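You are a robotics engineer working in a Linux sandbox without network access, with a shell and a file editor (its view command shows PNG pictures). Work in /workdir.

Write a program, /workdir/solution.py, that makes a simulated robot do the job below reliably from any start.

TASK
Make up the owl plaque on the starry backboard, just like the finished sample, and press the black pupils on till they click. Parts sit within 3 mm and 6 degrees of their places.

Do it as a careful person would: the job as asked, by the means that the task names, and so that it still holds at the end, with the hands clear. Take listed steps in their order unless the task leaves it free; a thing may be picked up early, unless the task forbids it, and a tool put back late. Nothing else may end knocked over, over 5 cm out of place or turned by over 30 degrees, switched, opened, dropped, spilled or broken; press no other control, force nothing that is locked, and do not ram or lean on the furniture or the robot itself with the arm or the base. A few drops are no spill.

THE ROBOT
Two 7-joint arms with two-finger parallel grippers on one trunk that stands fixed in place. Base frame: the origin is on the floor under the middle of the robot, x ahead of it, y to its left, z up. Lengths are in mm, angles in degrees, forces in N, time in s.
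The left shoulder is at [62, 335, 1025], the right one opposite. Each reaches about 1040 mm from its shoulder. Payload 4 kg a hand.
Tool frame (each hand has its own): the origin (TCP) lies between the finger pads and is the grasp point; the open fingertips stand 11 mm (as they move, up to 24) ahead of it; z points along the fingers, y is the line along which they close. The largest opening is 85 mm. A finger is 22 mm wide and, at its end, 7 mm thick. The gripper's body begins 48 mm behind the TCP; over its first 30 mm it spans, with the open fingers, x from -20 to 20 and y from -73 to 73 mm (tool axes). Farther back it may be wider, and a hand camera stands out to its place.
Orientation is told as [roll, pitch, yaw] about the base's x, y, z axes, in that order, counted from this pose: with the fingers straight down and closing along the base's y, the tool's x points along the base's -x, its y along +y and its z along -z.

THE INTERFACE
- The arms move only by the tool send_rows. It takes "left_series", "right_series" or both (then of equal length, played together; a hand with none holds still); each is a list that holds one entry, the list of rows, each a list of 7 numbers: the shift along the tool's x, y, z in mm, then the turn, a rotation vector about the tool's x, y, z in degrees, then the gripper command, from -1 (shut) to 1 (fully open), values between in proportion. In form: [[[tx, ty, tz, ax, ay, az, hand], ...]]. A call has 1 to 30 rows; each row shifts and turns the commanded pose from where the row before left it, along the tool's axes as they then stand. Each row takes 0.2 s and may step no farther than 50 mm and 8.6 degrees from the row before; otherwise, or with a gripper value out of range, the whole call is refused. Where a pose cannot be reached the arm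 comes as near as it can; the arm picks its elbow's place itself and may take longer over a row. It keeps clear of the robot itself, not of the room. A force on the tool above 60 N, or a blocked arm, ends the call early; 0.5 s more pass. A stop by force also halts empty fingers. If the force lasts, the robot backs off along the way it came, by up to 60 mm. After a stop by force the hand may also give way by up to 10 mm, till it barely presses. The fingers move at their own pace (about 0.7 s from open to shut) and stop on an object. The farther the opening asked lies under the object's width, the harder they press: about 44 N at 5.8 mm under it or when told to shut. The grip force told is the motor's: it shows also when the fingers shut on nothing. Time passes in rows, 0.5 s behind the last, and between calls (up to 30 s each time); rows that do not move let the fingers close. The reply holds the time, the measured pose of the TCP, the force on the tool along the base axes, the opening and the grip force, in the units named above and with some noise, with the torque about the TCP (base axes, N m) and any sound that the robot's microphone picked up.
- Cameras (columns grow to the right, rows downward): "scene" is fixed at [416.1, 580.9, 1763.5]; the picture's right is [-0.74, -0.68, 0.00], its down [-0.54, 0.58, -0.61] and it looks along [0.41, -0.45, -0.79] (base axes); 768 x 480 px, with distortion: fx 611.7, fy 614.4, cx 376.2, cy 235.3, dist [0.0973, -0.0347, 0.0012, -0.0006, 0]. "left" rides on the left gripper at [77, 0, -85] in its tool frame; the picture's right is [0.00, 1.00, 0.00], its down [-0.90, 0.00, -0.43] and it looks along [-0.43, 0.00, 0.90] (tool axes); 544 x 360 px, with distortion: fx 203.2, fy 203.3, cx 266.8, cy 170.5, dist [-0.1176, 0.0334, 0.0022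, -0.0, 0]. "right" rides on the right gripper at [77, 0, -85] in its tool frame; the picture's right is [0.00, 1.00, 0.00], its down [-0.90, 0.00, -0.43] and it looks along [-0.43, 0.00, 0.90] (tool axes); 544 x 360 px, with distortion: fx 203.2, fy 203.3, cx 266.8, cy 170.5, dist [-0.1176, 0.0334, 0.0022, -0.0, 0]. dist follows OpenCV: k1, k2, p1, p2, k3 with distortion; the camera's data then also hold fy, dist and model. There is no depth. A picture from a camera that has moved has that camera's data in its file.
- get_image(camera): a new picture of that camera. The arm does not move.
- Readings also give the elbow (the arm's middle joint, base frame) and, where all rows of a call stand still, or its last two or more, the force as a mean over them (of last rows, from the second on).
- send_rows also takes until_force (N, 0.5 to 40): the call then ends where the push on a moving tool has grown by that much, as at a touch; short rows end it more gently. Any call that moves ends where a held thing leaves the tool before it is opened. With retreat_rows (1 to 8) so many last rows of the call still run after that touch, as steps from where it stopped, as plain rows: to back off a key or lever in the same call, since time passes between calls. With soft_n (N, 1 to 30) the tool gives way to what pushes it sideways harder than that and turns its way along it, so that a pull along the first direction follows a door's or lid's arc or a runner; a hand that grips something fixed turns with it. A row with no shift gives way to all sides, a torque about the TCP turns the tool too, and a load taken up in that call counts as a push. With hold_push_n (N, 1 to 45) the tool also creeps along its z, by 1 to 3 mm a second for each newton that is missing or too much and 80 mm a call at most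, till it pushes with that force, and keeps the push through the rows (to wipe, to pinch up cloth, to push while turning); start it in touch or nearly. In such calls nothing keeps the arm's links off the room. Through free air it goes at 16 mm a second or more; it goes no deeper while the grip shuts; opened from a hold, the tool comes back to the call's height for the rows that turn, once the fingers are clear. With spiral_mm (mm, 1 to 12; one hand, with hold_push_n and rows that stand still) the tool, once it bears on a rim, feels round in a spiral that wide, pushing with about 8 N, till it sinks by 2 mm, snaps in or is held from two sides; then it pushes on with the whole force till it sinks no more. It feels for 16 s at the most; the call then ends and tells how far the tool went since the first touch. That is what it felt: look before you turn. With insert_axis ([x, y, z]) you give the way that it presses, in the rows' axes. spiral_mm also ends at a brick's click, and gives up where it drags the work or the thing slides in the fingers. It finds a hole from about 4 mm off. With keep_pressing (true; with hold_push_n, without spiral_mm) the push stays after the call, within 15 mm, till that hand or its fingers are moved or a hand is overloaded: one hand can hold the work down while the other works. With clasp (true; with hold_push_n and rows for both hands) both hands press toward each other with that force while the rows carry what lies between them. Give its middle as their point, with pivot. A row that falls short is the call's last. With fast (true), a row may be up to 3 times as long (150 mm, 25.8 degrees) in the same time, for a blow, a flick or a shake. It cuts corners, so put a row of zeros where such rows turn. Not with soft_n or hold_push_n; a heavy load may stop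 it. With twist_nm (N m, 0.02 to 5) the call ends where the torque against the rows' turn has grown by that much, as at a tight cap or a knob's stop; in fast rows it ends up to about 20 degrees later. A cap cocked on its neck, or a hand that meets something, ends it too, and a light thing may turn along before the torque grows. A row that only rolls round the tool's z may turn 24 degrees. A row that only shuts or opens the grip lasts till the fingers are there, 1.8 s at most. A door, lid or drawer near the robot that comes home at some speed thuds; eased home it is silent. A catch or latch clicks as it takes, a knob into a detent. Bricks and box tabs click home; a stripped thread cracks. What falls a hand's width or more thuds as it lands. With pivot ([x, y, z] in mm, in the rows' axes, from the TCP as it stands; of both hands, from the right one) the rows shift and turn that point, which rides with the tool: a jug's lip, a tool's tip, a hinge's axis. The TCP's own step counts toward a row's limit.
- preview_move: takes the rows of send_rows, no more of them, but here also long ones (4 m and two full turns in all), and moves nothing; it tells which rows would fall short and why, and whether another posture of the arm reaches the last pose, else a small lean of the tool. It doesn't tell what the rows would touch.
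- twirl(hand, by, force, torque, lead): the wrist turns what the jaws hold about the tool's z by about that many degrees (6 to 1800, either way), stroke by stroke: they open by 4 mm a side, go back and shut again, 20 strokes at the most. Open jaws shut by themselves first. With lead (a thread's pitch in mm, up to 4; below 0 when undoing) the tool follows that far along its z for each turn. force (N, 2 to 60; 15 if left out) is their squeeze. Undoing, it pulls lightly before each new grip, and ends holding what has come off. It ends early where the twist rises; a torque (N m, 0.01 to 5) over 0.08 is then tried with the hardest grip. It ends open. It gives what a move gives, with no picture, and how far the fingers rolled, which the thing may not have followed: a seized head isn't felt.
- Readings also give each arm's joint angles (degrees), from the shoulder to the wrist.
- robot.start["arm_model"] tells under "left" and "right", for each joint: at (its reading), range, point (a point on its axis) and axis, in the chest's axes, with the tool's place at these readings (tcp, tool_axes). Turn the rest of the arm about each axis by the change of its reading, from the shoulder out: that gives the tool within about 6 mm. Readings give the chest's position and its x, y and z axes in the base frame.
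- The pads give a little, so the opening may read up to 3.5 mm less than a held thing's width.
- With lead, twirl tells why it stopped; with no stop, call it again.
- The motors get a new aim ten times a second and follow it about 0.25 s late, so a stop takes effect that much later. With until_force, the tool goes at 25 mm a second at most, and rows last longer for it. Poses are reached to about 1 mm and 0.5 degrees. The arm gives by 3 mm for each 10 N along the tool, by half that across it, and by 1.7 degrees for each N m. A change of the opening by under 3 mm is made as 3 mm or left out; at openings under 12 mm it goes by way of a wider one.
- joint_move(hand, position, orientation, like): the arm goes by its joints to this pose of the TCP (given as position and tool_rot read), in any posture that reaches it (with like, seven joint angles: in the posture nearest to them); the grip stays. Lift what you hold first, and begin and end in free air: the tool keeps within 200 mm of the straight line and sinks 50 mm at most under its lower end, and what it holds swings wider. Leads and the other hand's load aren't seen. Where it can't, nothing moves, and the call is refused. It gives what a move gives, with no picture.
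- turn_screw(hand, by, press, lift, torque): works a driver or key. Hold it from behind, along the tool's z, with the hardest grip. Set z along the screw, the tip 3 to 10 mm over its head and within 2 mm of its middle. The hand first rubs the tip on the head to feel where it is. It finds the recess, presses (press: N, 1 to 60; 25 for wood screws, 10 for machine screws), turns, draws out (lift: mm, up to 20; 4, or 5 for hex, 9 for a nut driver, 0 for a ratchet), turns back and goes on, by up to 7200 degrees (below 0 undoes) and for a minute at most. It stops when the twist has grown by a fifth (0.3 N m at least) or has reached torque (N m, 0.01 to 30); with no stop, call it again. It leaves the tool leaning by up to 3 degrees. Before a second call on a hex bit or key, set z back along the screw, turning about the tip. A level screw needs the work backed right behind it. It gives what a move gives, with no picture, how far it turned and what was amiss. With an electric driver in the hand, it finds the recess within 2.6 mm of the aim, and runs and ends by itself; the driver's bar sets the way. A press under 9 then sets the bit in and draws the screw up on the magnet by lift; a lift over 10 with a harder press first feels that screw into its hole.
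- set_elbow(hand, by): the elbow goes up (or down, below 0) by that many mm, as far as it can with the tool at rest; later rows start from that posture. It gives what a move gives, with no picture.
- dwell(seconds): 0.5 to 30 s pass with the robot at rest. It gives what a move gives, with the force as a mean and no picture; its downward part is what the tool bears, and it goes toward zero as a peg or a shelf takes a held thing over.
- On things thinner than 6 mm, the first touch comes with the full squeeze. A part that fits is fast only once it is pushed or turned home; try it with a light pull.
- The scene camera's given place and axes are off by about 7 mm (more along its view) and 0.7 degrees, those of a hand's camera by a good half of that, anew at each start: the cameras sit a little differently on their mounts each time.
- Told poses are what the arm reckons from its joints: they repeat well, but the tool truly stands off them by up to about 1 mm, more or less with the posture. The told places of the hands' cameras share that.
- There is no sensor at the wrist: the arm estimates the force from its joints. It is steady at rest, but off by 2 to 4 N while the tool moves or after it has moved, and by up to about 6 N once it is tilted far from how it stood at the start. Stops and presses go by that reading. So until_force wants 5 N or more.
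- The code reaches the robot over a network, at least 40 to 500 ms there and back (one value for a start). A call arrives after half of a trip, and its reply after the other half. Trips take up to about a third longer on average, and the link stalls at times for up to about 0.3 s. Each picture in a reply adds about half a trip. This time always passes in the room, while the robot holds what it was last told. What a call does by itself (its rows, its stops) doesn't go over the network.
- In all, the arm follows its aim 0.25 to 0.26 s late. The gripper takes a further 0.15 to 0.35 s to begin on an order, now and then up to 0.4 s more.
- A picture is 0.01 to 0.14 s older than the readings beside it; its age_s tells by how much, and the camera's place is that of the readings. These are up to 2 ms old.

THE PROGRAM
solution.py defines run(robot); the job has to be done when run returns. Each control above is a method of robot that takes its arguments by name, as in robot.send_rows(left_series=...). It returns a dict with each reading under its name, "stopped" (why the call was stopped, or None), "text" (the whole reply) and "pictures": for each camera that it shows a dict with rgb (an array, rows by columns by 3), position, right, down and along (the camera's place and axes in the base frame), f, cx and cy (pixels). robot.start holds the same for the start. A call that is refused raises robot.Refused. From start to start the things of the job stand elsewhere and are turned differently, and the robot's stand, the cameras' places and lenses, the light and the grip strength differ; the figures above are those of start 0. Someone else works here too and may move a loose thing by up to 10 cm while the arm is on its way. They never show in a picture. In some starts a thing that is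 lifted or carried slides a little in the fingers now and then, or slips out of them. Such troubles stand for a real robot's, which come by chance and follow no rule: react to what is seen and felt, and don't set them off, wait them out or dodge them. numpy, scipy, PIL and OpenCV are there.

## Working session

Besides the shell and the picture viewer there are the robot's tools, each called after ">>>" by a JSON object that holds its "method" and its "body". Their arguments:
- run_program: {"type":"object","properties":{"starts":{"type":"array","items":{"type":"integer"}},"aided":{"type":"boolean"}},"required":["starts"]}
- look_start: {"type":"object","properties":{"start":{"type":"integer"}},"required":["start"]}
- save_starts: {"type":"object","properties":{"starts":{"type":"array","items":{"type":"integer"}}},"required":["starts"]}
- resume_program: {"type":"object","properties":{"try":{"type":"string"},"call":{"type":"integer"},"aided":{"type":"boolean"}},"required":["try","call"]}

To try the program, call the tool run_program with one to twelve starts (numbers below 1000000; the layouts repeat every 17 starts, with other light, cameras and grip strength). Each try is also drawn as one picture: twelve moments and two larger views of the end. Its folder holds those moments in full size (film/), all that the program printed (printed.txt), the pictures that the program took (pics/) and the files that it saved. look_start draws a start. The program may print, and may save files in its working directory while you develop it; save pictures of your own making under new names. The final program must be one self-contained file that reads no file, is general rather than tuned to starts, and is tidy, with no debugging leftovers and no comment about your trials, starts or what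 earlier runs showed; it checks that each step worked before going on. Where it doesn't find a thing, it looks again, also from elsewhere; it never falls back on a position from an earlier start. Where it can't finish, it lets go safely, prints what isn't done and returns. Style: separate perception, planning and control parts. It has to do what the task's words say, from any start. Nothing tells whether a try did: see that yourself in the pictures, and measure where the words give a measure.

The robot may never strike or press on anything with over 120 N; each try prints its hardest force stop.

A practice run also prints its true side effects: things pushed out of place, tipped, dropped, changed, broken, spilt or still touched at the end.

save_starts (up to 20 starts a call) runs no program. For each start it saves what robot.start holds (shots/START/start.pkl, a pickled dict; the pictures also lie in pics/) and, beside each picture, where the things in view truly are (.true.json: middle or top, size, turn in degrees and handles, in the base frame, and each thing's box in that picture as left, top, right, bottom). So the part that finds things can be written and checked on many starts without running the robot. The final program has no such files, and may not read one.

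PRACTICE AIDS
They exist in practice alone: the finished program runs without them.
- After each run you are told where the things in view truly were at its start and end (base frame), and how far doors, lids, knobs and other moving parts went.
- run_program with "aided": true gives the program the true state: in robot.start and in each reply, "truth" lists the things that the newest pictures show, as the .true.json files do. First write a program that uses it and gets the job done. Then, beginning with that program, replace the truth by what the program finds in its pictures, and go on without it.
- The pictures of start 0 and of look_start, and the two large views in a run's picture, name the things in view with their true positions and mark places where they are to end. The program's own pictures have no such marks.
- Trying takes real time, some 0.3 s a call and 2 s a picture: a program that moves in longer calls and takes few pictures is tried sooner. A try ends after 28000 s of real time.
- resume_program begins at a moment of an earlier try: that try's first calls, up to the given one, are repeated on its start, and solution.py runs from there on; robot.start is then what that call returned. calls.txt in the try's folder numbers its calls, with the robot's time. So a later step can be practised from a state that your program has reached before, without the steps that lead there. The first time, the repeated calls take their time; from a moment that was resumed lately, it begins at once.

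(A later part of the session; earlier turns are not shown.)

```bash
cd /workdir && cat src/b_perception.py
```

```text
# ======================================================================================
# Perception: colour masks, finding and fitting parts, the backboard, calibration
# ======================================================================================

ON_TABLE = (20, 20, 0.5, 0.1, 0.1, 20)
ANYHOW = (20, 20, 8, 12, 12, 20)
SHADING = {"black": (0.1, 2.5), "white": (0.6, 1.6)}


def disc(radius):
    return cv2.getStructuringElement(cv2.MORPH_ELLIPSE, (2 * radius + 1, 2 * radius + 1))


def camera_pose(picture):
    """The camera's pose as the robot tells it."""
    u, _, vt = np.linalg.svd(np.array([picture[axis] for axis in ("right", "down", "along")], float).T)
    pose = np.eye(4)
    pose[:3, :3], pose[:3, 3] = u @ vt, picture["position"]
    return pose


class View:
    """A hand camera's picture, with the tool's pose and opening and the camera's mount on the tool."""

    def __init__(self, picture, tool, mount, opening):
        self.rgb = picture["rgb"]
        self.focal = np.array([picture["f"], picture["fy"]], float)
        self.centre = np.array([picture["cx"], picture["cy"]], float)
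        self.dist = np.array(picture["dist"], float)
        self.size = np.array(self.rgb.shape[1::-1])
        self.tool, self.mount, self.opening = tool, mount, opening

    @property
    def camera(self):
        return self.tool @ self.mount

    def project(self, points):
        """The pixels of points. Those far out of the picture keep only their direction."""
        local = apply(inv(self.camera), points)
        flat = local[..., :2] / np.maximum(local[..., 2:], 1.0)
        beyond = np.maximum(norm(flat, axis=-1, keepdims=True) / 2, 1)
        x, y = np.moveaxis(flat / beyond, -1, 0)
        r2 = x * x + y * y
        k1, k2, p1, p2, k3 = self.dist
        radial = 1 + r2 * (k1 + r2 * (k2 + r2 * k3))
        bent = np.stack([x * radial + 2 * p1 * x * y + p2 * (r2 + 2 * x * x),
                         y * radial + 2 * p2 * x * y + p1 * (r2 + 2 * y * y)], -1)
        return bent * np.minimum(beyond, 10) * self.focal + self.centre

    def on_plane(self, pixels, z):
        """Where the rays through pixels meet a level plane."""
        bent = (np.reshape(pixels, (-1, 1, 2)) - self.centre) / self.focal
        flat = cv2.undistortPointsIter(bent, np.eye(3), self.dist, None, None, (3, 30, 1e-9))[:, 0]
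        rays = at_height(flat, 1) @ self.camera[:3, :3].T
        origin = self.camera[:3, 3]
        return origin + rays * ((z - origin[2]) / np.minimum(rays[:, 2], -1e-3))[:, None]

    def sample(self, image, pixels):
        """Interpolated values at a list or a grid of pixels; zero outside the picture."""
        grid = np.float32(pixels if pixels.ndim == 3 else pixels[None])
        values = cv2.remap(image, grid, None, cv2.INTER_LINEAR)
        return values if pixels.ndim == 3 else values[0]

    def shadow_of(self, solids, pose, margin=0):
        """The pixels that convex solids cover."""
        mask = np.zeros(self.rgb.shape[:2], np.uint8)
        for solid in solids:
            outline = hull(self.project(apply(pose, solid)))
            cv2.fillConvexPoly(mask, np.int32(np.round(outline * 8)), 1, shift=3)
        return cv2.dilate(mask, np.ones((2 * margin + 1, 2 * margin + 1), np.uint8)).astype(np.float32)

    @cached_property
    def unhidden(self):
        """1 where the hand does not hide the scene."""
        solids = hand_solids(self.opening)
        return (1 - self.shadow_of(solids[:2], self.tool, 1)) * (1 - self.shadow_of(solids[2:], self.tool, 4))

    @cached_property
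    def smooth(self):
        return cv2.GaussianBlur(self.rgb.astype(np.float32), (0, 0), 0.6)

    @cached_property
    def masks(self):
        """A mask for each colour. Brown is told from the yellow cloth by the cloth's own hue."""
        hue, saturation, value = cv2.split(cv2.cvtColor(self.smooth / 255, cv2.COLOR_RGB2HSV))
        lit = value > 0.2
        yellow = (hue > 34) & (hue < 66) & (saturation > 0.35) & (value > 0.4)
        chroma = saturation * value
        cloth, cloth_saturation, cloth_value = (
            np.median([hue[yellow], saturation[yellow], value[yellow]], axis=1) if yellow.any() else (48, 0.6, 0.8))
        border = (cloth + 25) / 2

        def hued(low, high, least):
            return ((hue - low) % 360 < high - low) & (saturation > least) & lit

        dark = (value < 0.75 * cloth_value) & (chroma < 0.4 * cloth_saturation * cloth_value)
        masks = {"cloth": hued(border, cloth + 16, 0.6 * cloth_saturation),
                 "brown": hued(10, border, 0.4 * cloth_saturation),
                 "green": hued(cloth + 20, 140, 0.22), "teal": hued(145, 202, 0.2), "blue": hued(203, 245, 0.3),
                 "pink": hued(-45, 12, 0.1) & (value > 0.4),
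                 "white": (saturation < 0.4 * cloth_saturation) & (value > 0.55),
                 "black": dark, "grey": dark & (saturation < 0.3)}
        for colour in ("teal", "black", "grey"):
            masks[colour] = cv2.morphologyEx(np.uint8(masks[colour]), cv2.MORPH_CLOSE, np.ones((5, 5), np.uint8))
        masks["grey"] = cv2.morphologyEx(masks["grey"], cv2.MORPH_OPEN, disc(2))
        return {colour: np.float32(mask) * self.unhidden for colour, mask in masks.items()}

    def behind(self, things):
        """This view, with all that some (kind, pose) cover counted as hidden."""
        view = copy(self)
        for kind, pose in things:
            view.unhidden = view.unhidden * (1 - self.shadow_of(kind.solids, pose, 2))
        return view

    def unexplained(self, things):
        """This view, with the own colour of some (kind, pose), and the shade on them, wiped from the masks."""
        view = copy(self)
        view.masks = dict(self.masks)
        tints = self.smooth / (norm(self.smooth, axis=2, keepdims=True) + 1)
        for kind, pose in things:
            covered = self.shadow_of(kind.solids, pose, 3)
            own = covered * self.masks[kind.colour] > 0
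            if own.any() and kind.colour == "brown":
                own &= norm(tints - np.median(tints[own], axis=0), axis=2) < 0.11
            view.masks[kind.colour] = view.masks[kind.colour] * ~own
            view.masks["black"] = view.masks["black"] * np.maximum(1 - covered, self.masks["grey"])
        return view

    def share_seen(self, kind, pose):
        """The share of a part's top face that the picture would show."""
        return self.sample(self.unhidden, self.project(apply(raised(pose, THICKNESS), kind.footprint))).mean()

    def share_of(self, colour, kind, pose):
        """The share of a part's top face, as far as the picture would show it, that has a colour."""
        pixels = self.project(apply(raised(pose, THICKNESS), kind.footprint))
        return self.sample(self.masks[colour], pixels).sum() / max(self.sample(self.unhidden, pixels).sum(), 1)

    @cached_property
    def stars(self):
        """The middles of small bright dots on blue, to a fraction of a pixel."""
        grey = self.rgb.mean(axis=2)
        glow = np.float32(grey - cv2.medianBlur(np.uint8(grey), 11))
        soft = cv2.GaussianBlur(glow, (0, 0), 0.8)
        peaks = (soft == cv2.dilate(soft, np.ones((5, 5)))) & (soft > 12)
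        peaks[:5] = peaks[-5:] = peaks[:, :5] = peaks[:, -5:] = False
        dy, dx = np.mgrid[-5:6, -5:6]
        core = np.hypot(dx, dy) < 4
        ring = ~core & (np.hypot(dx, dy) < 5.6)
        found = []
        for v, u in zip(*np.nonzero(peaks)):
            window = np.s_[v - 5:v + 6, u - 5:u + 6]
            if self.masks["blue"][window][ring].mean() < 0.95 or self.rgb[v, u, 2] < 0.8 * self.rgb[v, u, 0]:
                continue
            if np.abs(glow[window][ring]).max() < 0.35 * glow[v, u]:
                weight = np.clip(glow[window] - 0.15 * glow[v, u], 0, None) * core
                found.append([u + (weight * dx).sum() / weight.sum(), v + (weight * dy).sum() / weight.sum()])
        return np.reshape(found, (-1, 2))


@dataclass
class Sighting:
    """A part's pose as read from pictures, with a score from 0 to 1 for how well it explains them."""
    kind: Kind
    pose: np.ndarray
    score: float


def by_score(sighting):
    return sighting.score


def match_outline(view, kind, spot, reach, z):
    """Slides and turns a part's outline over the rectified colour mask; gives the best few turns."""
    cell = np.clip(kind.radius / 22, 0.8, 3.0)
    camera = view.camera[:3, 3]
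    flank = (camera[:2] - spot) * THICKNESS / (camera[2] - z)
    ring_cells = int(np.ceil(5 / cell))
    half = int((kind.radius + norm(flank)) / cell) + ring_cells + 2
    span = half + int(reach / cell)
    line = np.arange(-span, span + 1) * cell
    pixels = view.project(np.stack(np.broadcast_arrays(spot[0] + line[None], spot[1] + line[:, None], z + THICKNESS), -1))
    colour = view.sample(view.masks[kind.colour], pixels)
    around = 0.5 * (view.sample(view.masks["cloth"] - view.unhidden, pixels) - colour) if z == 0 else -colour
    found = []
    for yaw in np.arange(0, kind.period or 1, np.clip(400 / kind.radius, 4, 12)):
        top, whole = np.zeros((2, 2 * half + 1, 2 * half + 1), np.uint8)
        for piece in kind.pieces:
            outline = piece @ frame(yaw=yaw)[:2, :2].T
            cv2.fillConvexPoly(top, np.int32((outline * 0.96 / cell + half) * 16), 1, shift=4)
            cv2.fillConvexPoly(whole, np.int32((hull(outline, outline + flank) / cell + half) * 16), 1, shift=4)
        ring = cv2.dilate(whole, disc(ring_cells)) - whole
        scores = (cv2.matchTemplate(colour, np.float32(top / top.sum()), cv2.TM_CCORR)
                  + cv2.matchTemplate(around, np.float32(ring / ring.sum()), cv2.TM_CCORR))
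        _, score, _, corner = cv2.minMaxLoc(scores)
        found.append(Sighting(kind, frame(*(spot + (np.array(corner) + half - span) * cell), z, yaw), score))
    scores = np.array([sighting.score for sighting in found])
    peaks = (scores >= np.roll(scores, 1)) & (scores >= np.roll(scores, -1)) & (scores > scores.max() - 0.12)
    return [found[i] for i in np.argsort(-scores) if peaks[i]][:4]


def blob_matches(view, kind, z):
    """For each blob of a part's colour, rough sightings of the part lying level at height z."""
    count, _, stats, middles = cv2.connectedComponentsWithStats(np.uint8(view.masks[kind.colour]))
    area = cv2.contourArea(np.float32(hull(*kind.pieces)))
    for label in range(1, count):
        spot, right, below = view.on_plane(middles[label] + np.array([[0, 0], [1, 0], [0, 1]]), z + THICKNESS)
        pixel_area = abs(np.cross(right - spot, below - spot)[2])
        blob_area = stats[label, cv2.CC_STAT_AREA] * pixel_area
        if pixel_area < 9 and 0.35 * area < blob_area < 20 * area:
            reach = 0.4 * kind.radius + 3 + np.sqrt(max(blob_area - 1.8 * area, 0))
            yield [rough for rough in match_outline(view, kind, spot[:2], reach, z) if rough.score > 0.45]


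def detect(view, kind):
    """Sightings of a kind of part lying flat on the cloth, the best first."""
    found = []
    for matches in filter(None, blob_matches(view, kind, 0)):
        fits = [fit([view], kind, rough.pose, reaches=(4, 2.5, 1.5)) for rough in matches]
        tries = [Sighting(kind, fine.pose, rough.score * fine.score) for rough, fine in zip(matches, fits)]
        found.append(max(tries, key=by_score))
    return sorted(found, key=by_score, reverse=True)


def locate(views, kind, near):
    """Sightings, from views of several sides, of a part that may lie on or lean against other things."""
    found = []
    for view, z in product(views, (1, 12, 24)):
        for rough in (rough for matches in blob_matches(view, kind, z) for rough in matches):
            if gap(rough.pose, near) < 170:
                alone = fit([view], kind, rough.pose, ANYHOW)
                free = fit(views, kind, alone.pose, ANYHOW, reaches=(9, 7, 5, 4, 2.5, 1.5))
                flat = fit(views, kind, levelled(free.pose, 0))
                found.append(flat if flat.score > free.score - 0.08 else free)
    found = [sighting for sighting in found if -4 < sighting.pose[2, 3] < 45 and lean_of(sighting.pose) < 45]
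    return sorted(found, key=by_score, reverse=True)


def shows_hole(views, pose):
    """Whether the top of a pupil is darker in the middle: then it is its flat back, with the hole."""
    def brightness(view, radius):
        ring = apply(pose, at_height(oval(0, 0, radius, count=16), PUPIL.height))
        return view.sample(view.smooth, view.project(ring)).mean(axis=1) + 1

    return np.median([brightness(view, 1.2).mean() / np.percentile(brightness(view, 5.8), 25) for view in views]) < 0.85


def locate_pupil(views, near):
    """Sightings of a pupil, upright, on its side or upside down; the likeliest first.

    Its outline is much the same in every posture, so the hole and a level pose speak for one.
    """
    upturned = [sighting for sighting in locate(views, PUPIL_UPTURNED, near) if shows_hole(views, sighting.pose)]
    others = [sighting for kind in (PUPIL, PUPIL_ON_SIDE) for sighting in locate(views, kind, near)]
    return sorted(upturned + others, reverse=True,
                  key=lambda s: s.score + 0.15 * (s.kind is PUPIL_UPTURNED) - lean_of(s.pose) / 200)


def expected_edges(view, kind, pose):
    """A part's edge points; in the picture, their outward normals and the width of the flank beyond
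    them; and how far each can be trusted."""
    if kind.body is not None:
        corners = kind.body
        pixels = view.project(apply(pose, corners))
        order = cv2.convexHull(np.float32(pixels), returnPoints=False)[:, 0]
        chords = np.roll(pixels[order], -1, axis=0) - pixels[order]
        lengths = norm(chords, axis=1)
        points = (corners[order] + np.roll(corners[order], -1, axis=0)) / 2
        across = np.c_[chords[:, 1], -chords[:, 0]] / lengths[:, None]
        return points, across, np.zeros(len(points)), np.clip(lengths, 0.3, 2)
    points, normals, on_hole = kind.edges
    pixels = view.project(apply(pose, points))
    along = view.project(apply(pose, points + 0.1 * np.cross([0, 0, 1], normals))) - pixels
    across = np.c_[-along[:, 1], along[:, 0]] / norm(along, axis=1)[:, None]
    flank = ((view.project(apply(pose, points * [1, 1, 0])) - pixels) * across).sum(axis=1)
    trust = np.where(on_hole, 2.0, np.where((flank > 0.3) & (flank < 2.5), 0.15, 1.0))
    return points, across, np.where(on_hole, 0, flank), trust


def find_edges(view, kind, pose, pixels, normals, reach):
    """For each edge point: how far along its normal the face's colour ends (NaN if nowhere)."""
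    face = view.project(apply(pose @ frame(z=THICKNESS), kind.footprint))
    face = face[view.sample(view.masks[kind.colour] * view.unhidden, face) > 0.9]
    if len(face) < 5:
        return np.full(len(pixels), np.nan)
    face_colour = np.median(view.sample(view.smooth, face), axis=0)
    offsets = np.arange(-reach - 2.5, reach + 1.6, 0.5)
    profile = view.sample(view.smooth, pixels[:, None] + offsets[None, :, None] * normals[:, None])
    slope = norm(profile[:, 2:] - profile[:, :-2], axis=2)[:, 3:]
    before, here, after = slope[:, :-2], slope[:, 1:-1], slope[:, 2:]
    at = offsets[5:-2]
    inside = profile[:, 1:len(at) + 1]
    shade = np.clip((inside @ face_colour) / (face_colour @ face_colour), *SHADING.get(kind.colour, (0.85, 1.15)))
    likeness = np.exp(-(norm(inside - shade[..., None] * face_colour, axis=2) / 35) ** 2)
    merit = np.where((here >= before) & (here > after) & (here > 6), np.sqrt(np.minimum(here, 40)), 0)
    merit *= likeness * np.exp(-0.5 * (at / reach) ** 2)
    rows, best = np.arange(len(pixels)), merit.argmax(axis=1)
    before, here, after = before[rows, best], here[rows, best], after[rows, best]
    found = at[best] + 0.25 * (before - after) / np.minimum(before - 2 * here + after, -1e-6)
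    return np.where(merit[rows, best] > 0.5, found, np.nan)


def match_stars(view, pose, tolerance):
    """The pattern's stars that have a dot in the picture, and those dots."""
    if not len(view.stars):
        return STARS[:0], view.stars
    distances = norm(view.project(apply(pose, STARS))[:, None] - view.stars[None], axis=2)
    paired = distances.min(axis=0) < tolerance
    return STARS[distances.argmin(axis=0)[paired]], view.stars[paired]


def pixel_motion(view, poses, points):
    """Points' pixels at the first pose, and how they move toward each of the other poses."""
    pixels, *moved = (view.project(apply(pose, points)) for pose in poses)
    return pixels, np.stack(moved, -1) - pixels[..., None]


def edge_terms(view, kind, poses, reach):
    """For each edge point in view: its error in pixels (NaN if it is not found), its trust and its slopes."""
    points, normals, flank, trust = expected_edges(view, kind, poses[0])
    pixels, motion = pixel_motion(view, poses, points)
    offsets = find_edges(view, kind, poses[0], pixels, normals, reach)
    offsets = np.where((flank > 1.5) & (offsets > flank / 2), offsets - flank, offsets)
    seen = np.minimum(*(view.sample(view.unhidden, pixels + out * normals) for out in (-2, 1))) > 0.99
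    return np.c_[offsets, trust, np.einsum("ij,ijk->ik", normals, motion)][seen]


def star_terms(view, poses, reach):
    """For each coordinate of the stars in view: its error in pixels and its slopes."""
    stars, dots = match_stars(view, poses[0], reach + 0.5)
    pixels, motion = pixel_motion(view, poses, stars)
    return np.c_[(dots - pixels).ravel(), motion.reshape(-1, 6)]


def fit(views, kind, start, spread=ON_TABLE, axes=None, reaches=(6, 4, 2.5, 1.5)):
    """Refines a pose by the part's edges (and the backboard's stars), sought within ever fewer pixels.

    spread tells how far the pose may differ from start, along and about the given axes.
    A seventh unknown is how far blur shifts all edges outward.
    """
    axes = start if axes is None else axes
    stiffness = 1 / np.r_[spread, 0.25] ** 2
    state, score, nudge = np.zeros(7), 0.0, 0.01

    def posed(step):
        return axes @ twist(step) @ inv(axes) @ start

    for reach in reaches:
        poses = [posed(state), *(posed(state + nudge * unit) for unit in np.eye(7)[:6])]
        seen = np.vstack([edge_terms(view, kind, poses, reach) for view in views])
        edges = seen[np.isfinite(seen[:, 0])]
        if len(edges) < 8:
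            return Sighting(kind, posed(state), 0.0)
        errors, trust = edges[:, 0] - state[6], edges[:, 1]
        jacobian = np.c_[edges[:, 2:] / nudge, np.ones(len(edges))]
        weights = trust * min(1, 30 * len(views) / trust.sum()) / 0.35 ** 2
        if kind is BOARD:
            stars = np.vstack([star_terms(view, poses, reach) for view in views])
            errors = np.r_[errors, stars[:, 0]]
            jacobian = np.vstack([jacobian, np.c_[stars[:, 1:] / nudge, np.zeros(len(stars))]])
            weights = np.r_[weights / 2, np.full(len(stars), 1 / 0.15 ** 2)]
        step = np.zeros(7)
        for scale in np.array([1, 0.5, 0.3, 0.25]) * reach:
            robust = weights / (1 + ((errors - jacobian @ step) / scale) ** 2)
            step = np.linalg.solve(jacobian.T @ (robust[:, None] * jacobian) + np.diag(stiffness),
                                   jacobian.T @ (robust * errors) - stiffness * state)
        state = state + step
        agrees = np.abs(errors - jacobian @ step)[:len(edges)] < 0.8
        score = trust[agrees].sum() / seen[:, 1].sum()
    return Sighting(kind, posed(state), score)


def recognise_board(view):
    """The backboard's pose from its pattern of stars alone, or None."""
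    if len(view.stars) < 6:
        return None
    dots = view.on_plane(view.stars, THICKNESS) @ [1, 1j, 0]
    stars = STARS @ [1, 1j, 0]
    nearness = np.zeros((480, 480), np.float32)
    nearness[np.int32(np.round(2 * stars.imag + 240)), np.int32(np.round(2 * stars.real + 240))] = 1
    nearness = np.exp(-(cv2.distanceTransform(np.uint8(nearness == 0), cv2.DIST_L2, 5) / 3) ** 2)
    first, second = np.nonzero(~np.eye(len(stars), dtype=bool))
    best_votes, best = 0, None
    for i in range(min(len(dots), 20)):
        j = np.argsort(np.abs(dots - dots[i]))[2 * len(dots) // 3]
        turns = (stars[second] - stars[first]) / (dots[j] - dots[i])
        fitting = np.abs(np.abs(turns) - 1) < 0.12
        mapped = stars[first[fitting], None] + turns[fitting, None] * (dots - dots[i])
        rows, columns = (np.int32(np.clip(2 * part + 240.5, 0, 479)) for part in (mapped.imag, mapped.real))
        votes = nearness[rows, columns].sum(axis=1)
        if len(votes) and votes.max() > best_votes:
            best_votes, best = votes.max(), mapped[votes.argmax()]
    if best_votes < max(5, 0.4 * len(dots)):
        return None
    distances = np.abs(best[:, None] - stars[None])
    paired = distances.min(axis=1) < 2
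    points, pixels = STARS[distances.argmin(axis=1)[paired]], view.stars[paired]
    turn, shift = np.polyfit(points @ [1, 1j, 0], dots[paired], 1)
    solved = least_squares(lambda p: (view.project(apply(frame(*p), points)) - pixels).ravel(),
                           [shift.real, shift.imag, 0, np.degrees(np.angle(turn))], loss="soft_l1")
    return frame(*solved.x)


def calibrate(views, boards):
    """A camera's true mount, the backboard's pose and the misfit in pixels, from views of the stars."""
    mount = views[0].mount
    pairs = [match_stars(view, board, 2.5) for view, board in zip(views, boards)]

    def errors(p):
        board = frame(p[6], p[7], 0, p[8])
        for view in views:
            view.mount = mount @ twist(p[:6])
        misses = [(view.project(apply(board, stars)) - dots).ravel() for view, (stars, dots) in zip(views, pairs)]
        return np.concatenate([*misses, p[:3] / 10, p[3:6] / 0.15])

    solved = least_squares(errors, [0] * 6 + [*boards[0][:2, 3], yaw_of(boards[0])], loss="soft_l1")
    misfit = np.sqrt(np.mean(errors(solved.x) ** 2))
    return views[0].mount, frame(*solved.x[6:8], 0, solved.x[8]), misfit


class Raster:
    """Values on a grid over the table."""
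    ORIGIN, EXTENT = np.array([250.0, -760.0]), np.array([840.0, 1520.0])

    def __init__(self, cell, values=None):
        self.cell = cell
        self.values = np.zeros(np.int32(self.EXTENT / cell)[::-1], np.float32) if values is None else np.float32(values)

    def centres(self):
        rows, columns = np.indices(self.values.shape)
        return self.ORIGIN + np.stack([columns, rows], -1) * self.cell

    def at(self, points):
        index = np.clip(np.int32((points[..., :2] - self.ORIGIN) / self.cell + 0.5), 0, np.array(self.values.shape[::-1]) - 1)
        return self.values[index[..., 1], index[..., 0]]

    def paint(self, outline, value):
        cv2.fillConvexPoly(self.values, np.int32((outline[:, :2] - self.ORIGIN) / self.cell * 16), float(value), shift=4)

    def grown(self, margin):
        return Raster(self.cell, cv2.dilate(self.values, disc(round(margin / self.cell))))


def map_clutter(views, known):
    """Maps where the cloth is bare, and how high the other things on it may stand at the most.

    Space is free where some view sees the cloth, or a known (kind, pose), through it. What is left
    counts as filled if it is in view and grows out of a covered patch of the table.
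    """
    grid = Raster(8.0)
    centres = grid.centres()
    clear = [np.maximum.reduce([view.masks["cloth"], *[view.shadow_of(kind.solids, pose, 4) * view.unhidden
                                                       for kind, pose in known]]) for view in views]
    clear = [cv2.medianBlur(mask, 3) for mask in clear]

    def witnesses(masks, z):
        points = np.dstack([centres, np.full(centres.shape[:2], z)])
        return sum(view.sample(mask, view.project(points)) > 0.9 for view, mask in zip(views, masks))

    _, labels, stats, _ = cv2.connectedComponentsWithStats(np.uint8(witnesses(clear, 0) > 0), connectivity=4)
    bare = labels == 1 + np.argmax(stats[1:, cv2.CC_STAT_AREA])
    grid.paint(hull(centres[bare]), 1)
    filled = covered = (cv2.erode(grid.values, disc(3)) > 0) & ~bare
    overhang = cv2.dilate(np.uint8(covered), disc(2)) > 0
    heights = np.where(covered, 10.0, 0.0)
    for z in np.arange(10.0, 210, 10):
        filled = (cv2.dilate(np.uint8(filled), disc(1)) > 0) & overhang & (witnesses(clear, z) == 0)
        heights[filled & (witnesses([view.unhidden for view in views], z) > 0)] = z + 10
    return Raster(grid.cell, bare), Raster(grid.cell, heights)


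def agreed_sightings(views, kind):
    """Sightings of a kind, scored by how well all views of the same spot agree; the best first."""
    seen = [detect(view, kind) for view in views]
    scored = []
    for candidate in sorted((s for some in seen for s in some), key=by_score, reverse=True):
        if any(gap(candidate.pose, other.pose) < 20 for other in scored):
            continue
        votes = []
        for view, some in zip(views, seen):
            if view.share_seen(kind, candidate.pose) > 0.9:
                weight = norm(view.camera[:3, 3] - candidate.pose[:3, 3]) ** -6
                votes.append((max([s.score for s in some if gap(s.pose, candidate.pose) < 20], default=0), weight))
        if votes:
            scores, weights = np.transpose(votes)
            scored.append(Sighting(kind, levelled(candidate.pose, 0), np.average(scores, weights=weights)))
    return sorted(scored, key=by_score, reverse=True)
```

```bash
cd /workdir && cat src/a_models.py src/d_control.py
```

```text
"""Makes up the owl plaque: sets every part on its pegs and presses the pupils home.

Lengths are in mm, angles in degrees, forces in N. A pose is a 4 x 4 matrix.
The file has five sections: models, perception, planning, control and the job.
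"""
from collections import Counter
from copy import copy
from dataclasses import dataclass, field, replace
from functools import cached_property
from itertools import product

import cv2
import numpy as np
from numpy.linalg import inv, norm
from scipy.optimize import least_squares
from scipy.spatial.transform import Rotation

# ======================================================================================
# Models: poses, the hand, the parts and the plaque
# ======================================================================================


def frame(x=0.0, y=0.0, z=0.0, yaw=0.0):
    """A level pose."""
    c, s = np.cos(np.radians(yaw)), np.sin(np.radians(yaw))
    return np.array([[c, -s, 0, x], [s, c, 0, y], [0, 0, 1, z], [0, 0, 0, 1.0]])


def twist(step):
    """The pose given by a shift and a rotation vector."""
    pose = np.eye(4)
    pose[:3, :3] = cv2.Rodrigues(np.radians(np.asarray(step[3:6], float)))[0]
    pose[:3, 3] = step[:3]
    return pose


def untwist(pose):
    """The shift and rotation vector of a pose."""
    return np.r_[pose[:3, 3], Rotation.from_matrix(pose[:3, :3]).as_rotvec(degrees=True)]


def apply(pose, points):
    return np.asarray(points, float) @ pose[:3, :3].T + pose[:3, 3]


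def raised(pose, height):
    return frame(z=height) @ pose


def yaw_of(pose):
    return np.degrees(np.arctan2(pose[1, 0], pose[0, 0]))


def lean_of(pose):
    """The angle between a pose's z axis and the vertical."""
    return np.degrees(np.arccos(np.clip(pose[2, 2], -1, 1)))


def levelled(pose, z):
    return frame(pose[0, 3], pose[1, 3], z, yaw_of(pose))


def wrap(angle, period=360.0):
    return (angle + period / 2) % period - period / 2


def gap(a, b):
    """The level distance between two poses."""
    return norm(a[:2, 3] - b[:2, 3])


def at_height(points, z):
    return np.c_[points, np.full(len(points), float(z))]


def tool_pose(position, heading, tilt=0.0):
    """The fingers down, the camera's side toward heading, and leaning that way by tilt."""
    return frame(*position, heading) @ twist([0, 0, 0, 0, -tilt, 0]) @ np.diag([1.0, -1, -1, 1])


def heading_and_tilt(tool):
    return wrap(np.degrees(np.arctan2(tool[1, 1], tool[0, 1])) + 90), np.degrees(np.arcsin(tool[2, 0]))


# ---- The hand, in its tool frame ----

FULL_OPENING = 85.0
PAD_HALF_WIDTH = 11.0
PAD_THICKNESS = 7.5


def fingertip(opening):
    """How far the fingertips stand ahead of the TCP: the fingers swing on 57.5 mm links."""
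    return np.sqrt(57.49 ** 2 - (37 - (FULL_OPENING - opening) / 2) ** 2) - 33


def box(xs, ys, zs):
    return np.array(list(product(xs, ys, zs)), float)


def hand_solids(opening):
    """The corners of convex solids that make up the hand: two pads, two linkages, the palm."""
    half, tip = opening / 2, fingertip(opening)
    pad = np.vstack([box((-PAD_HALF_WIDTH, PAD_HALF_WIDTH), (half, half + PAD_THICKNESS), (tip - 38, tip)),
                     box((-7, 7), (half + 13,), (tip - 38, tip - 18))])
    linkage = np.vstack([box((-17, 17), (half + 2, half + 13), (tip - 42,)),
                         box((-13, 13), (half + 29,), (tip - 47,)),
                         box((-19, 19), (6, 58 + half / 3), (-80,))])
    mirror = [1, -1, 1]
    return [pad, pad * mirror, linkage, linkage * mirror, box((-22, 22), (-42, 42), (-100, -50))]


# ---- The parts; each frame lies in the underside, midway between the holes ----

THICKNESS = 9.0
HOLE_RADIUS = 3.4


def oval(x, y, rx, ry=None, count=72):
    turn = np.linspace(0, 2 * np.pi, count, endpoint=False)
    return np.c_[x + rx * np.cos(turn), y + (ry or rx) * np.sin(turn)]


def hull(*point_sets):
    return cv2.convexHull(np.vstack(point_sets).astype(np.float32))[:, 0].astype(float)


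def slab(x0, x1, y0, y1, radius=0.05):
    return hull(*[oval(x, y, radius) for x in (x0 + radius, x1 - radius) for y in (y0 + radius, y1 - radius)])


def mirrored(*pieces):
    return [*pieces, *[hull(piece * [-1, 1]) for piece in pieces]]


def rim(polygon, spacing):
    """Evenly spaced points and outward normals round a convex polygon, without its sharp corners."""
    closed = np.vstack([polygon, polygon[:1]])
    run = np.r_[0, np.cumsum(norm(np.diff(closed, axis=0), axis=1))]
    count = max(8, round(run[-1] / spacing))
    stations = (np.arange(count) + 0.5) * run[-1] / count

    def point(shift):
        return np.stack([np.interp((stations + shift) % run[-1], run, closed[:, i]) for i in (0, 1)], 1)

    chord = point(0.8) - point(-0.8)
    smooth = norm(chord, axis=1) > 1.55
    normals = np.c_[chord[:, 1], -chord[:, 0]] / norm(chord, axis=1)[:, None]
    return point(0)[smooth], normals[smooth]


def depth_in(polygon, points):
    """How far points lie inside a convex polygon; negative outside."""
    contour = polygon.astype(np.float32)
    return np.array([cv2.pointPolygonTest(contour, (float(x), float(y)), True) for x, y in points])


@dataclass
class Grip:
    """Where the fingers may close on a part: the middle, the line's angle and the width."""
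    x: float
    y: float
    angle: float
    width: float
    cost: float = 0.0
    height: float = 0.0


@dataclass(eq=False)
class Kind:
    """A flat part: convex pieces, holes through it and pegs (outline, top) standing on it.
    A rounded part also has the corners of its body."""
    name: str
    colour: str
    pieces: list
    holes: list = field(default_factory=list)
    grips: list = field(default_factory=list)
    period: float = 360.0
    pegs: list = field(default_factory=list)
    body: np.ndarray = None

    @property
    def height(self):
        return self.solids[0][:, 2].max()

    @cached_property
    def radius(self):
        return norm(np.vstack(self.pieces), axis=1).max()

    @cached_property
    def plugged(self):
        """The part as it looks on its pegs, which hide the holes."""
        return replace(self, holes=[])

    @cached_property
    def solids(self):
        """The corners of the convex solids that make up the part, without its pegs."""
        if self.body is not None:
            return [self.body]
        return [np.vstack([at_height(piece, 0), at_height(piece, THICKNESS)]) for piece in self.pieces]

    @cached_property
    def edges(self):
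        """Points on the top face's edges, normals out of the wood, and which of them rim a hole."""
        found = []
        for piece in self.pieces:
            points, normals = rim(piece, np.clip(self.radius / 20, 1.2, 4))
            free = np.ones(len(points), bool)
            for other in self.pieces:
                if other is not piece:
                    free &= depth_in(other, points + 0.3 * normals) < -0.8
            found.append(np.c_[points, normals, np.zeros(len(points))][free])
        for hole in self.holes:
            points, normals = rim(hole, 1.2)
            found.append(np.c_[points, -normals, np.ones(len(points))])
        found = np.vstack(found)
        return at_height(found[:, :2], THICKNESS), at_height(found[:, 2:4], 0), found[:, 4] > 0

    @cached_property
    def pinches(self):
        """More grips, for a part that lies awkwardly: wherever the pads meet it squarely and opposite each other."""
        points = np.vstack([np.vstack([piece, rim(piece, 0.5)[0]]) for piece in self.pieces])
        found = []
        for angle in range(0, 180, 10):
            axes = frame(yaw=angle)[:2, :2]
            along, across = (points @ axes).T
            for middle in np.arange(across.min(), across.max(), 4):
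                bands = [np.abs(across - middle - shift) < PAD_HALF_WIDTH for shift in (0, -2, 2)]
                ends = np.array([(along[band].min(), along[band].max()) for band in bands])
                near, far = (across[bands[0] & (np.abs(along - end) < 0.3)] for end in ends[0])
                skew, width = max(near.min() - far.max(), far.min() - near.max(), 0), ends[0, 1] - ends[0, 0]
                slope = np.abs(ends - ends[0]).max() / 2
                if 6 < width < 77 and skew < 0.2 * width and slope < 0.3:
                    cost = 2 + 10 * skew / width + 5 * slope + abs(middle) / 20
                    found.append(Grip(*axes @ (ends[0].mean(), middle), angle, width, cost))
        return found

    @cached_property
    def footprint(self):
        """A grid of points that covers the underside."""
        line = np.arange(-self.radius, self.radius, np.clip(self.radius / 10, 1.5, 6))
        grid = np.array(list(product(line, line)))
        inside = np.max([depth_in(piece, grid) for piece in self.pieces], axis=0) > 0
        return at_height(grid[inside], 0)


def bores(*centres):
    return [oval(x, y, HOLE_RADIUS) for x, y in centres]


def dowels(height, *centres):
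    return [(oval(x, y, 3.0, count=12), THICKNESS + height) for x, y in centres]


def round_grips(width):
    return [Grip(0, 0, angle, width) for angle in range(0, 180, 15)]


def domed_button(roll, grips, period):
    """A pupil that lies rolled from upright by an angle, its dome going toward x."""
    rings = [(8.8, -6), (8.8, 3), (6.5, 4.8), (3.5, 5.7), (0.5, 6)]
    body = apply(twist([0, 0, 0, 0, roll, 0]), np.vstack([at_height(oval(0, 0, radius), z) for radius, z in rings]))
    body[:, 2] -= body[:, 2].min()
    return Kind("pupil", "black", [hull(body[:, :2])], [], grips, period, body=body)


BOARD = Kind("backboard", "blue", [slab(-75, 75, -100.25, 99.75, 14)], pegs=[
    *dowels(24.5, (-22, 47), (22, 47)),
    *dowels(20, (0, -20.3), (0, -38.3), (-17, -81.5), (17, -81.5)),
    *dowels(11, (-45.05, -13.45), (45.05, -13.45), (-48.45, -37.25), (48.45, -37.25))])
BRANCH = Kind("branch", "green", [slab(-66, 66, -9, 9, 8.99)], bores((-17, 0), (17, 0)),
              [Grip(0, 0, 90, 18)], period=180)
BODY = Kind("body", "brown", [oval(0, 0, 29, 39)], bores((0, -9), (0, 9)),
            [Grip(0, 0, 0, 58), Grip(0, 0, 90, 78, cost=4)], period=180)
HEAD = Kind("head", "brown",
            [slab(-48, 48, -34, 23, 24), *mirrored(hull([(44.4, 11.5), (19.7, 23), (25, 10)], oval(44.1, 35.5, 1.5)))],
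            bores((-22, 0), (22, 0)),
            [Grip(0, -5.5, 90, 57), Grip(0, -22, 0, 5, cost=5, height=THICKNESS),
             Grip(0, -22, 90, 5, cost=5, height=THICKNESS)],
            pegs=[(slab(-2.5, 2.5, -24.5, -19.5), 20.0)])
WING = Kind("wing", "teal", [hull(oval(0, 6, 13, 26), oval(0, -35.7, 2.1))], bores((0, -12), (0, 12)),
            [Grip(0, 6, 0, 26)])
FEET = Kind("feet", "brown",
            [slab(-10, 10, -5.3, 5.3),
             *mirrored(slab(5.5, 28.5, -6, 6), *[oval(x, y, 4.5) for x in (10, 17, 24) for y in (-6, 6)])],
            bores((-17, 0), (17, 0)),
            [Grip(0, 0, 0, 57), Grip(0, 0, 90, 21, cost=1)], period=180)
HEART = Kind("heart", "pink", mirrored(hull(oval(9.6, 10.6, 13), oval(0, -21.6, 2))), bores((0, -9), (0, 9)),
             [Grip(3.3, 6.1, 35.7, 41.6), Grip(-3.3, 6.1, -35.7, 41.6), Grip(0, 10.6, 0, 45.2, cost=1)])
BEAK = Kind("beak", "brown", [hull(*[oval(x, y, 1) for x, y in ((0, 10.4), (-8.2, 0.9), (8.2, 0.9), (0, -14.2))])],
            [slab(-2.9, 2.9, -2.9, 2.9)],
            [Grip(1.9, -2.5, 28.5, 16.4), Grip(-1.9, -2.5, -28.5, 16.4), Grip(0, 0.9, 0, 18.4, cost=2)])
EYE = Kind("eye disc", "white", [oval(0, 0, 19)], bores((0, 0)), round_grips(38), period=0)
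PUPIL = domed_button(0, round_grips(18), period=0)
PUPIL_ON_SIDE = domed_button(90, [Grip(0, 0, 90, 18), Grip(0, 0, 0, 12, cost=1)], period=360)
PUPIL_UPTURNED = domed_button(180, round_grips(18), period=0)
OVERTURNED = (PUPIL_ON_SIDE, PUPIL_UPTURNED)

STARS = at_height([
    (28.39, 82.31), (-17.54, 75.1), (52.26, 73.19), (32.42, 70.97), (48.44, 60.82), (-57.44, 56.15),
    (15.54, 55.65), (58.15, 54.03), (-57.33, 48.17), (51.32, 41.17), (27.24, 37.98), (-51.68, 37.14),
    (-27.97, 33.93), (24.76, 24.03), (-61.76, 23.77), (48.31, 19.38), (8.57, 18.18), (-56.13, 12.03),
    (-15.05, -3.28), (-39.59, -8.67), (34.88, -12.58), (54.2, -15.96), (-9.6, -16.25), (64.23, -23.01),
    (-40.51, -24.29), (-29.8, -27.66), (45.57, -29.3), (-64.93, -38.49), (64.35, -38.64), (-27.87, -44.88),
    (-44.14, -45.81), (-9.83, -47.94), (-3.94, -50.62), (39.68, -53.65), (25.3, -59.28), (-0.88, -64.65),
    (-39.54, -66.4), (32.93, -84.33), (-68.81, -87.58)], THICKNESS)


@dataclass(eq=False)
class Place:
    """Where a part belongs on the backboard, how far the pegs rise above it, and what must be there first."""
    name: str
    kind: Kind
    pose: np.ndarray
    peg_length: float
    needs: tuple = ()


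PLACES = [
    Place("left wing", WING, frame(-46.75, -25.35, 9, -8.1), 11),
    Place("right wing", WING, frame(46.75, -25.35, 9, 8.1), 11),
    Place("branch", BRANCH, frame(0, -81.5, 9), 20),
    Place("head", HEAD, frame(0, 47, 9), 24.5),
    Place("body", BODY, frame(0, -29.3, 9), 20, ("left wing", "right wing")),
    Place("feet", FEET, frame(0, -81.5, 18), 11, ("branch",)),
    Place("heart", HEART, frame(0, -29.3, 18), 11, ("body",)),
    Place("beak", BEAK, frame(0, 24.95, 18), 11, ("head",)),
    Place("left eye disc", EYE, frame(-22, 47, 18), 15.5, ("head",)),
    Place("right eye disc", EYE, frame(22, 47, 18), 15.5, ("head",)),
    Place("left pupil", PUPIL, frame(-22, 47, 27), 6.5, ("left eye disc",)),
    Place("right pupil", PUPIL, frame(22, 47, 27), 6.5, ("right eye disc",)),
]
KINDS = sorted(dict.fromkeys(place.kind for place in PLACES), key=lambda kind: -kind.radius)


# ======================================================================================
# Control: one arm with its gripper and camera
# ======================================================================================

USUAL_TABLE_HEIGHT = 760.0
TOUCH_FORCE = 6.0
GIVE = 1.2  # mm for each N, with the arm stretched out


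class Setback(Exception):
    """A step did not work; it may be tried again."""


@dataclass
class Load:
    """A part in the fingers: the planned hold, the part's pose in the tool's frame and the opening."""
    part: Part
    hold: Hold
    pose: np.ndarray
    width: float
    slipped: bool = False

    @property
    def actual_hold(self):
        return Hold(self.hold.side, self.width, inv(self.pose), 0)


class Arm:
    """Moves one arm. Its poses count z from the table's top, whose height it finds by touch."""

    def __init__(self, robot, side):
        self.robot, self.side = robot, side
        self.outward = 1 if side == "left" else -1
        self.reply = robot.start
        self.table_height = USUAL_TABLE_HEIGHT
        self.command = 1.0
        self.load = None
        self.heard_click = False
        self.told_mount = inv(self.told_pose) @ camera_pose(robot.start["pictures"][side])
        self.mount = self.told_mount
        self.shoulder = np.add(robot.start["chest position"], robot.start["arm_model"][side]["point"][1])

    def read(self, name):
        return self.reply[f"{self.side}_{name}"]

    @property
    def told_pose(self):
        pose = np.eye(4)
        pose[:3, :3] = Rotation.from_euler("xyz", self.read("tool_rot"), degrees=True).as_matrix() * [-1, 1, -1]
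        pose[:3, 3] = self.read("position")
        return pose

    @property
    def pose(self):
        return raised(self.told_pose, -self.table_height)

    @property
    def opening(self):
        return self.read("grip_width")

    @property
    def holding(self):
        return self.load is not None and not self.load.slipped and self.opening > self.load.width - 2.5

    @property
    def load_pose(self):
        return self.pose @ self.load.pose

    @property
    def reach(self):
        return Reach(self.shoulder - [0, 0, self.table_height])

    def turn_to(self, goal):
        """The change of heading to a goal that keeps the last joint off its stops."""
        by_joint = -self.outward * self.read("joint angles")[6]
        winding = by_joint + wrap(self.reach.winding(self.pose) - by_joint)
        bearing_change = self.reach.bearing(goal[:3, 3]) - self.reach.bearing(self.pose[:3, 3])
        return self.reach.winding(goal) - winding + bearing_change

    def follow(self, poses, **options):
        """Goes through poses, the first being where the tool is. Tells whether something stopped it."""
        rows = [[*map(float, untwist(inv(a) @ b)), self.command] for a, b in zip(poses, poses[1:])]
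        for first in range(0, len(rows), 30):
            try:
                self.reply = self.robot.send_rows(**{f"{self.side}_series": [rows[first:first + 30]]}, **options)
            except self.robot.Refused as refusal:
                raise Setback(f"the {self.side} arm refused a move: {refusal}") from refusal
            self.heard_click |= any(word in str(self.reply.get("heard")) for word in ("snap", "click"))
            if self.load and (not self.holding or "left the tool" in str(self.reply["stopped"])):
                self.load.slipped = True
                raise Setback(f"the {self.load.part.kind.name} slipped out of the fingers")
            if self.reply["stopped"]:
                return True
        return False

    def move(self, *goals, step=40.0):
        """Goes through free air, in straight lines from goal to goal."""
        poses = [self.pose]
        for goal in goals:
            turn = self.turn_to(goal) - (self.turn_to(poses[-1]) if len(poses) > 1 else 0)
            poses += between(poses[-1], goal, turn, step, 8)[1:] + [goal]
        if self.follow(poses):
            raise Setback(f"the {self.side} arm was stopped: {self.reply['stopped']}")
        if norm(self.pose[:3, 3] - goals[-1][:3, 3]) > 12:
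            raise Setback(f"the {self.side} arm fell short of its goal")

    def settle(self, goal, tolerance=0.3):
        """Nudges the tool till its fingertips stand over a goal, against the friction of the joints."""
        for attempt in range(8):
            miss = apply(goal, (0, 0, 20)) - apply(self.pose, (0, 0, 20))
            twisted = abs(wrap(heading_and_tilt(goal)[0] - heading_and_tilt(self.pose)[0]))
            if max(norm(miss[:2]), abs(miss[2]) / 3, twisted / 1.5) < tolerance + 0.05 * attempt:
                return
            self.move(goal, step=15)

    def lower(self, depth, force=TOUCH_FORCE, step=2.5):
        """Goes straight down by depth at the most, and leaves no push behind. Tells whether it touched."""
        goal = raised(self.pose, -depth)
        if self.follow(between(self.pose, goal, 0, step, 8), until_force=force):
            return True
        held_back = self.pose[2, 3] - goal[2, 3]
        if held_back > 2:
            self.follow([self.pose, raised(self.pose, held_back)])
        return held_back > 2

    def press(self, way, force):
        """Goes down a way and on against the arm's give, till it pushes with a force."""
        self.lower(max(way, 0) + 2 + GIVE * force, force, step=2)

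    def rise(self, height, step=20.0):
        self.move(raised(self.pose, min(height, self.reach.headroom(self.pose))), step=step)

    def aim_grip(self, opening):
        """Sets the opening that the fingers go to during the next rows."""
        self.command = float(np.clip(2 * opening / FULL_OPENING - 1, -1, 1))

    def grip(self, opening):
        self.aim_grip(opening)
        self.follow([self.pose, self.pose])

    def shoot(self):
        return self.robot.get_image(camera=self.side)["pictures"][self.side], self.opening

    def view(self, shot):
        picture, opening = shot
        return View(picture, raised(camera_pose(picture) @ inv(self.told_mount), -self.table_height), self.mount, opening)

    def look(self):
        return self.view(self.shoot())
```

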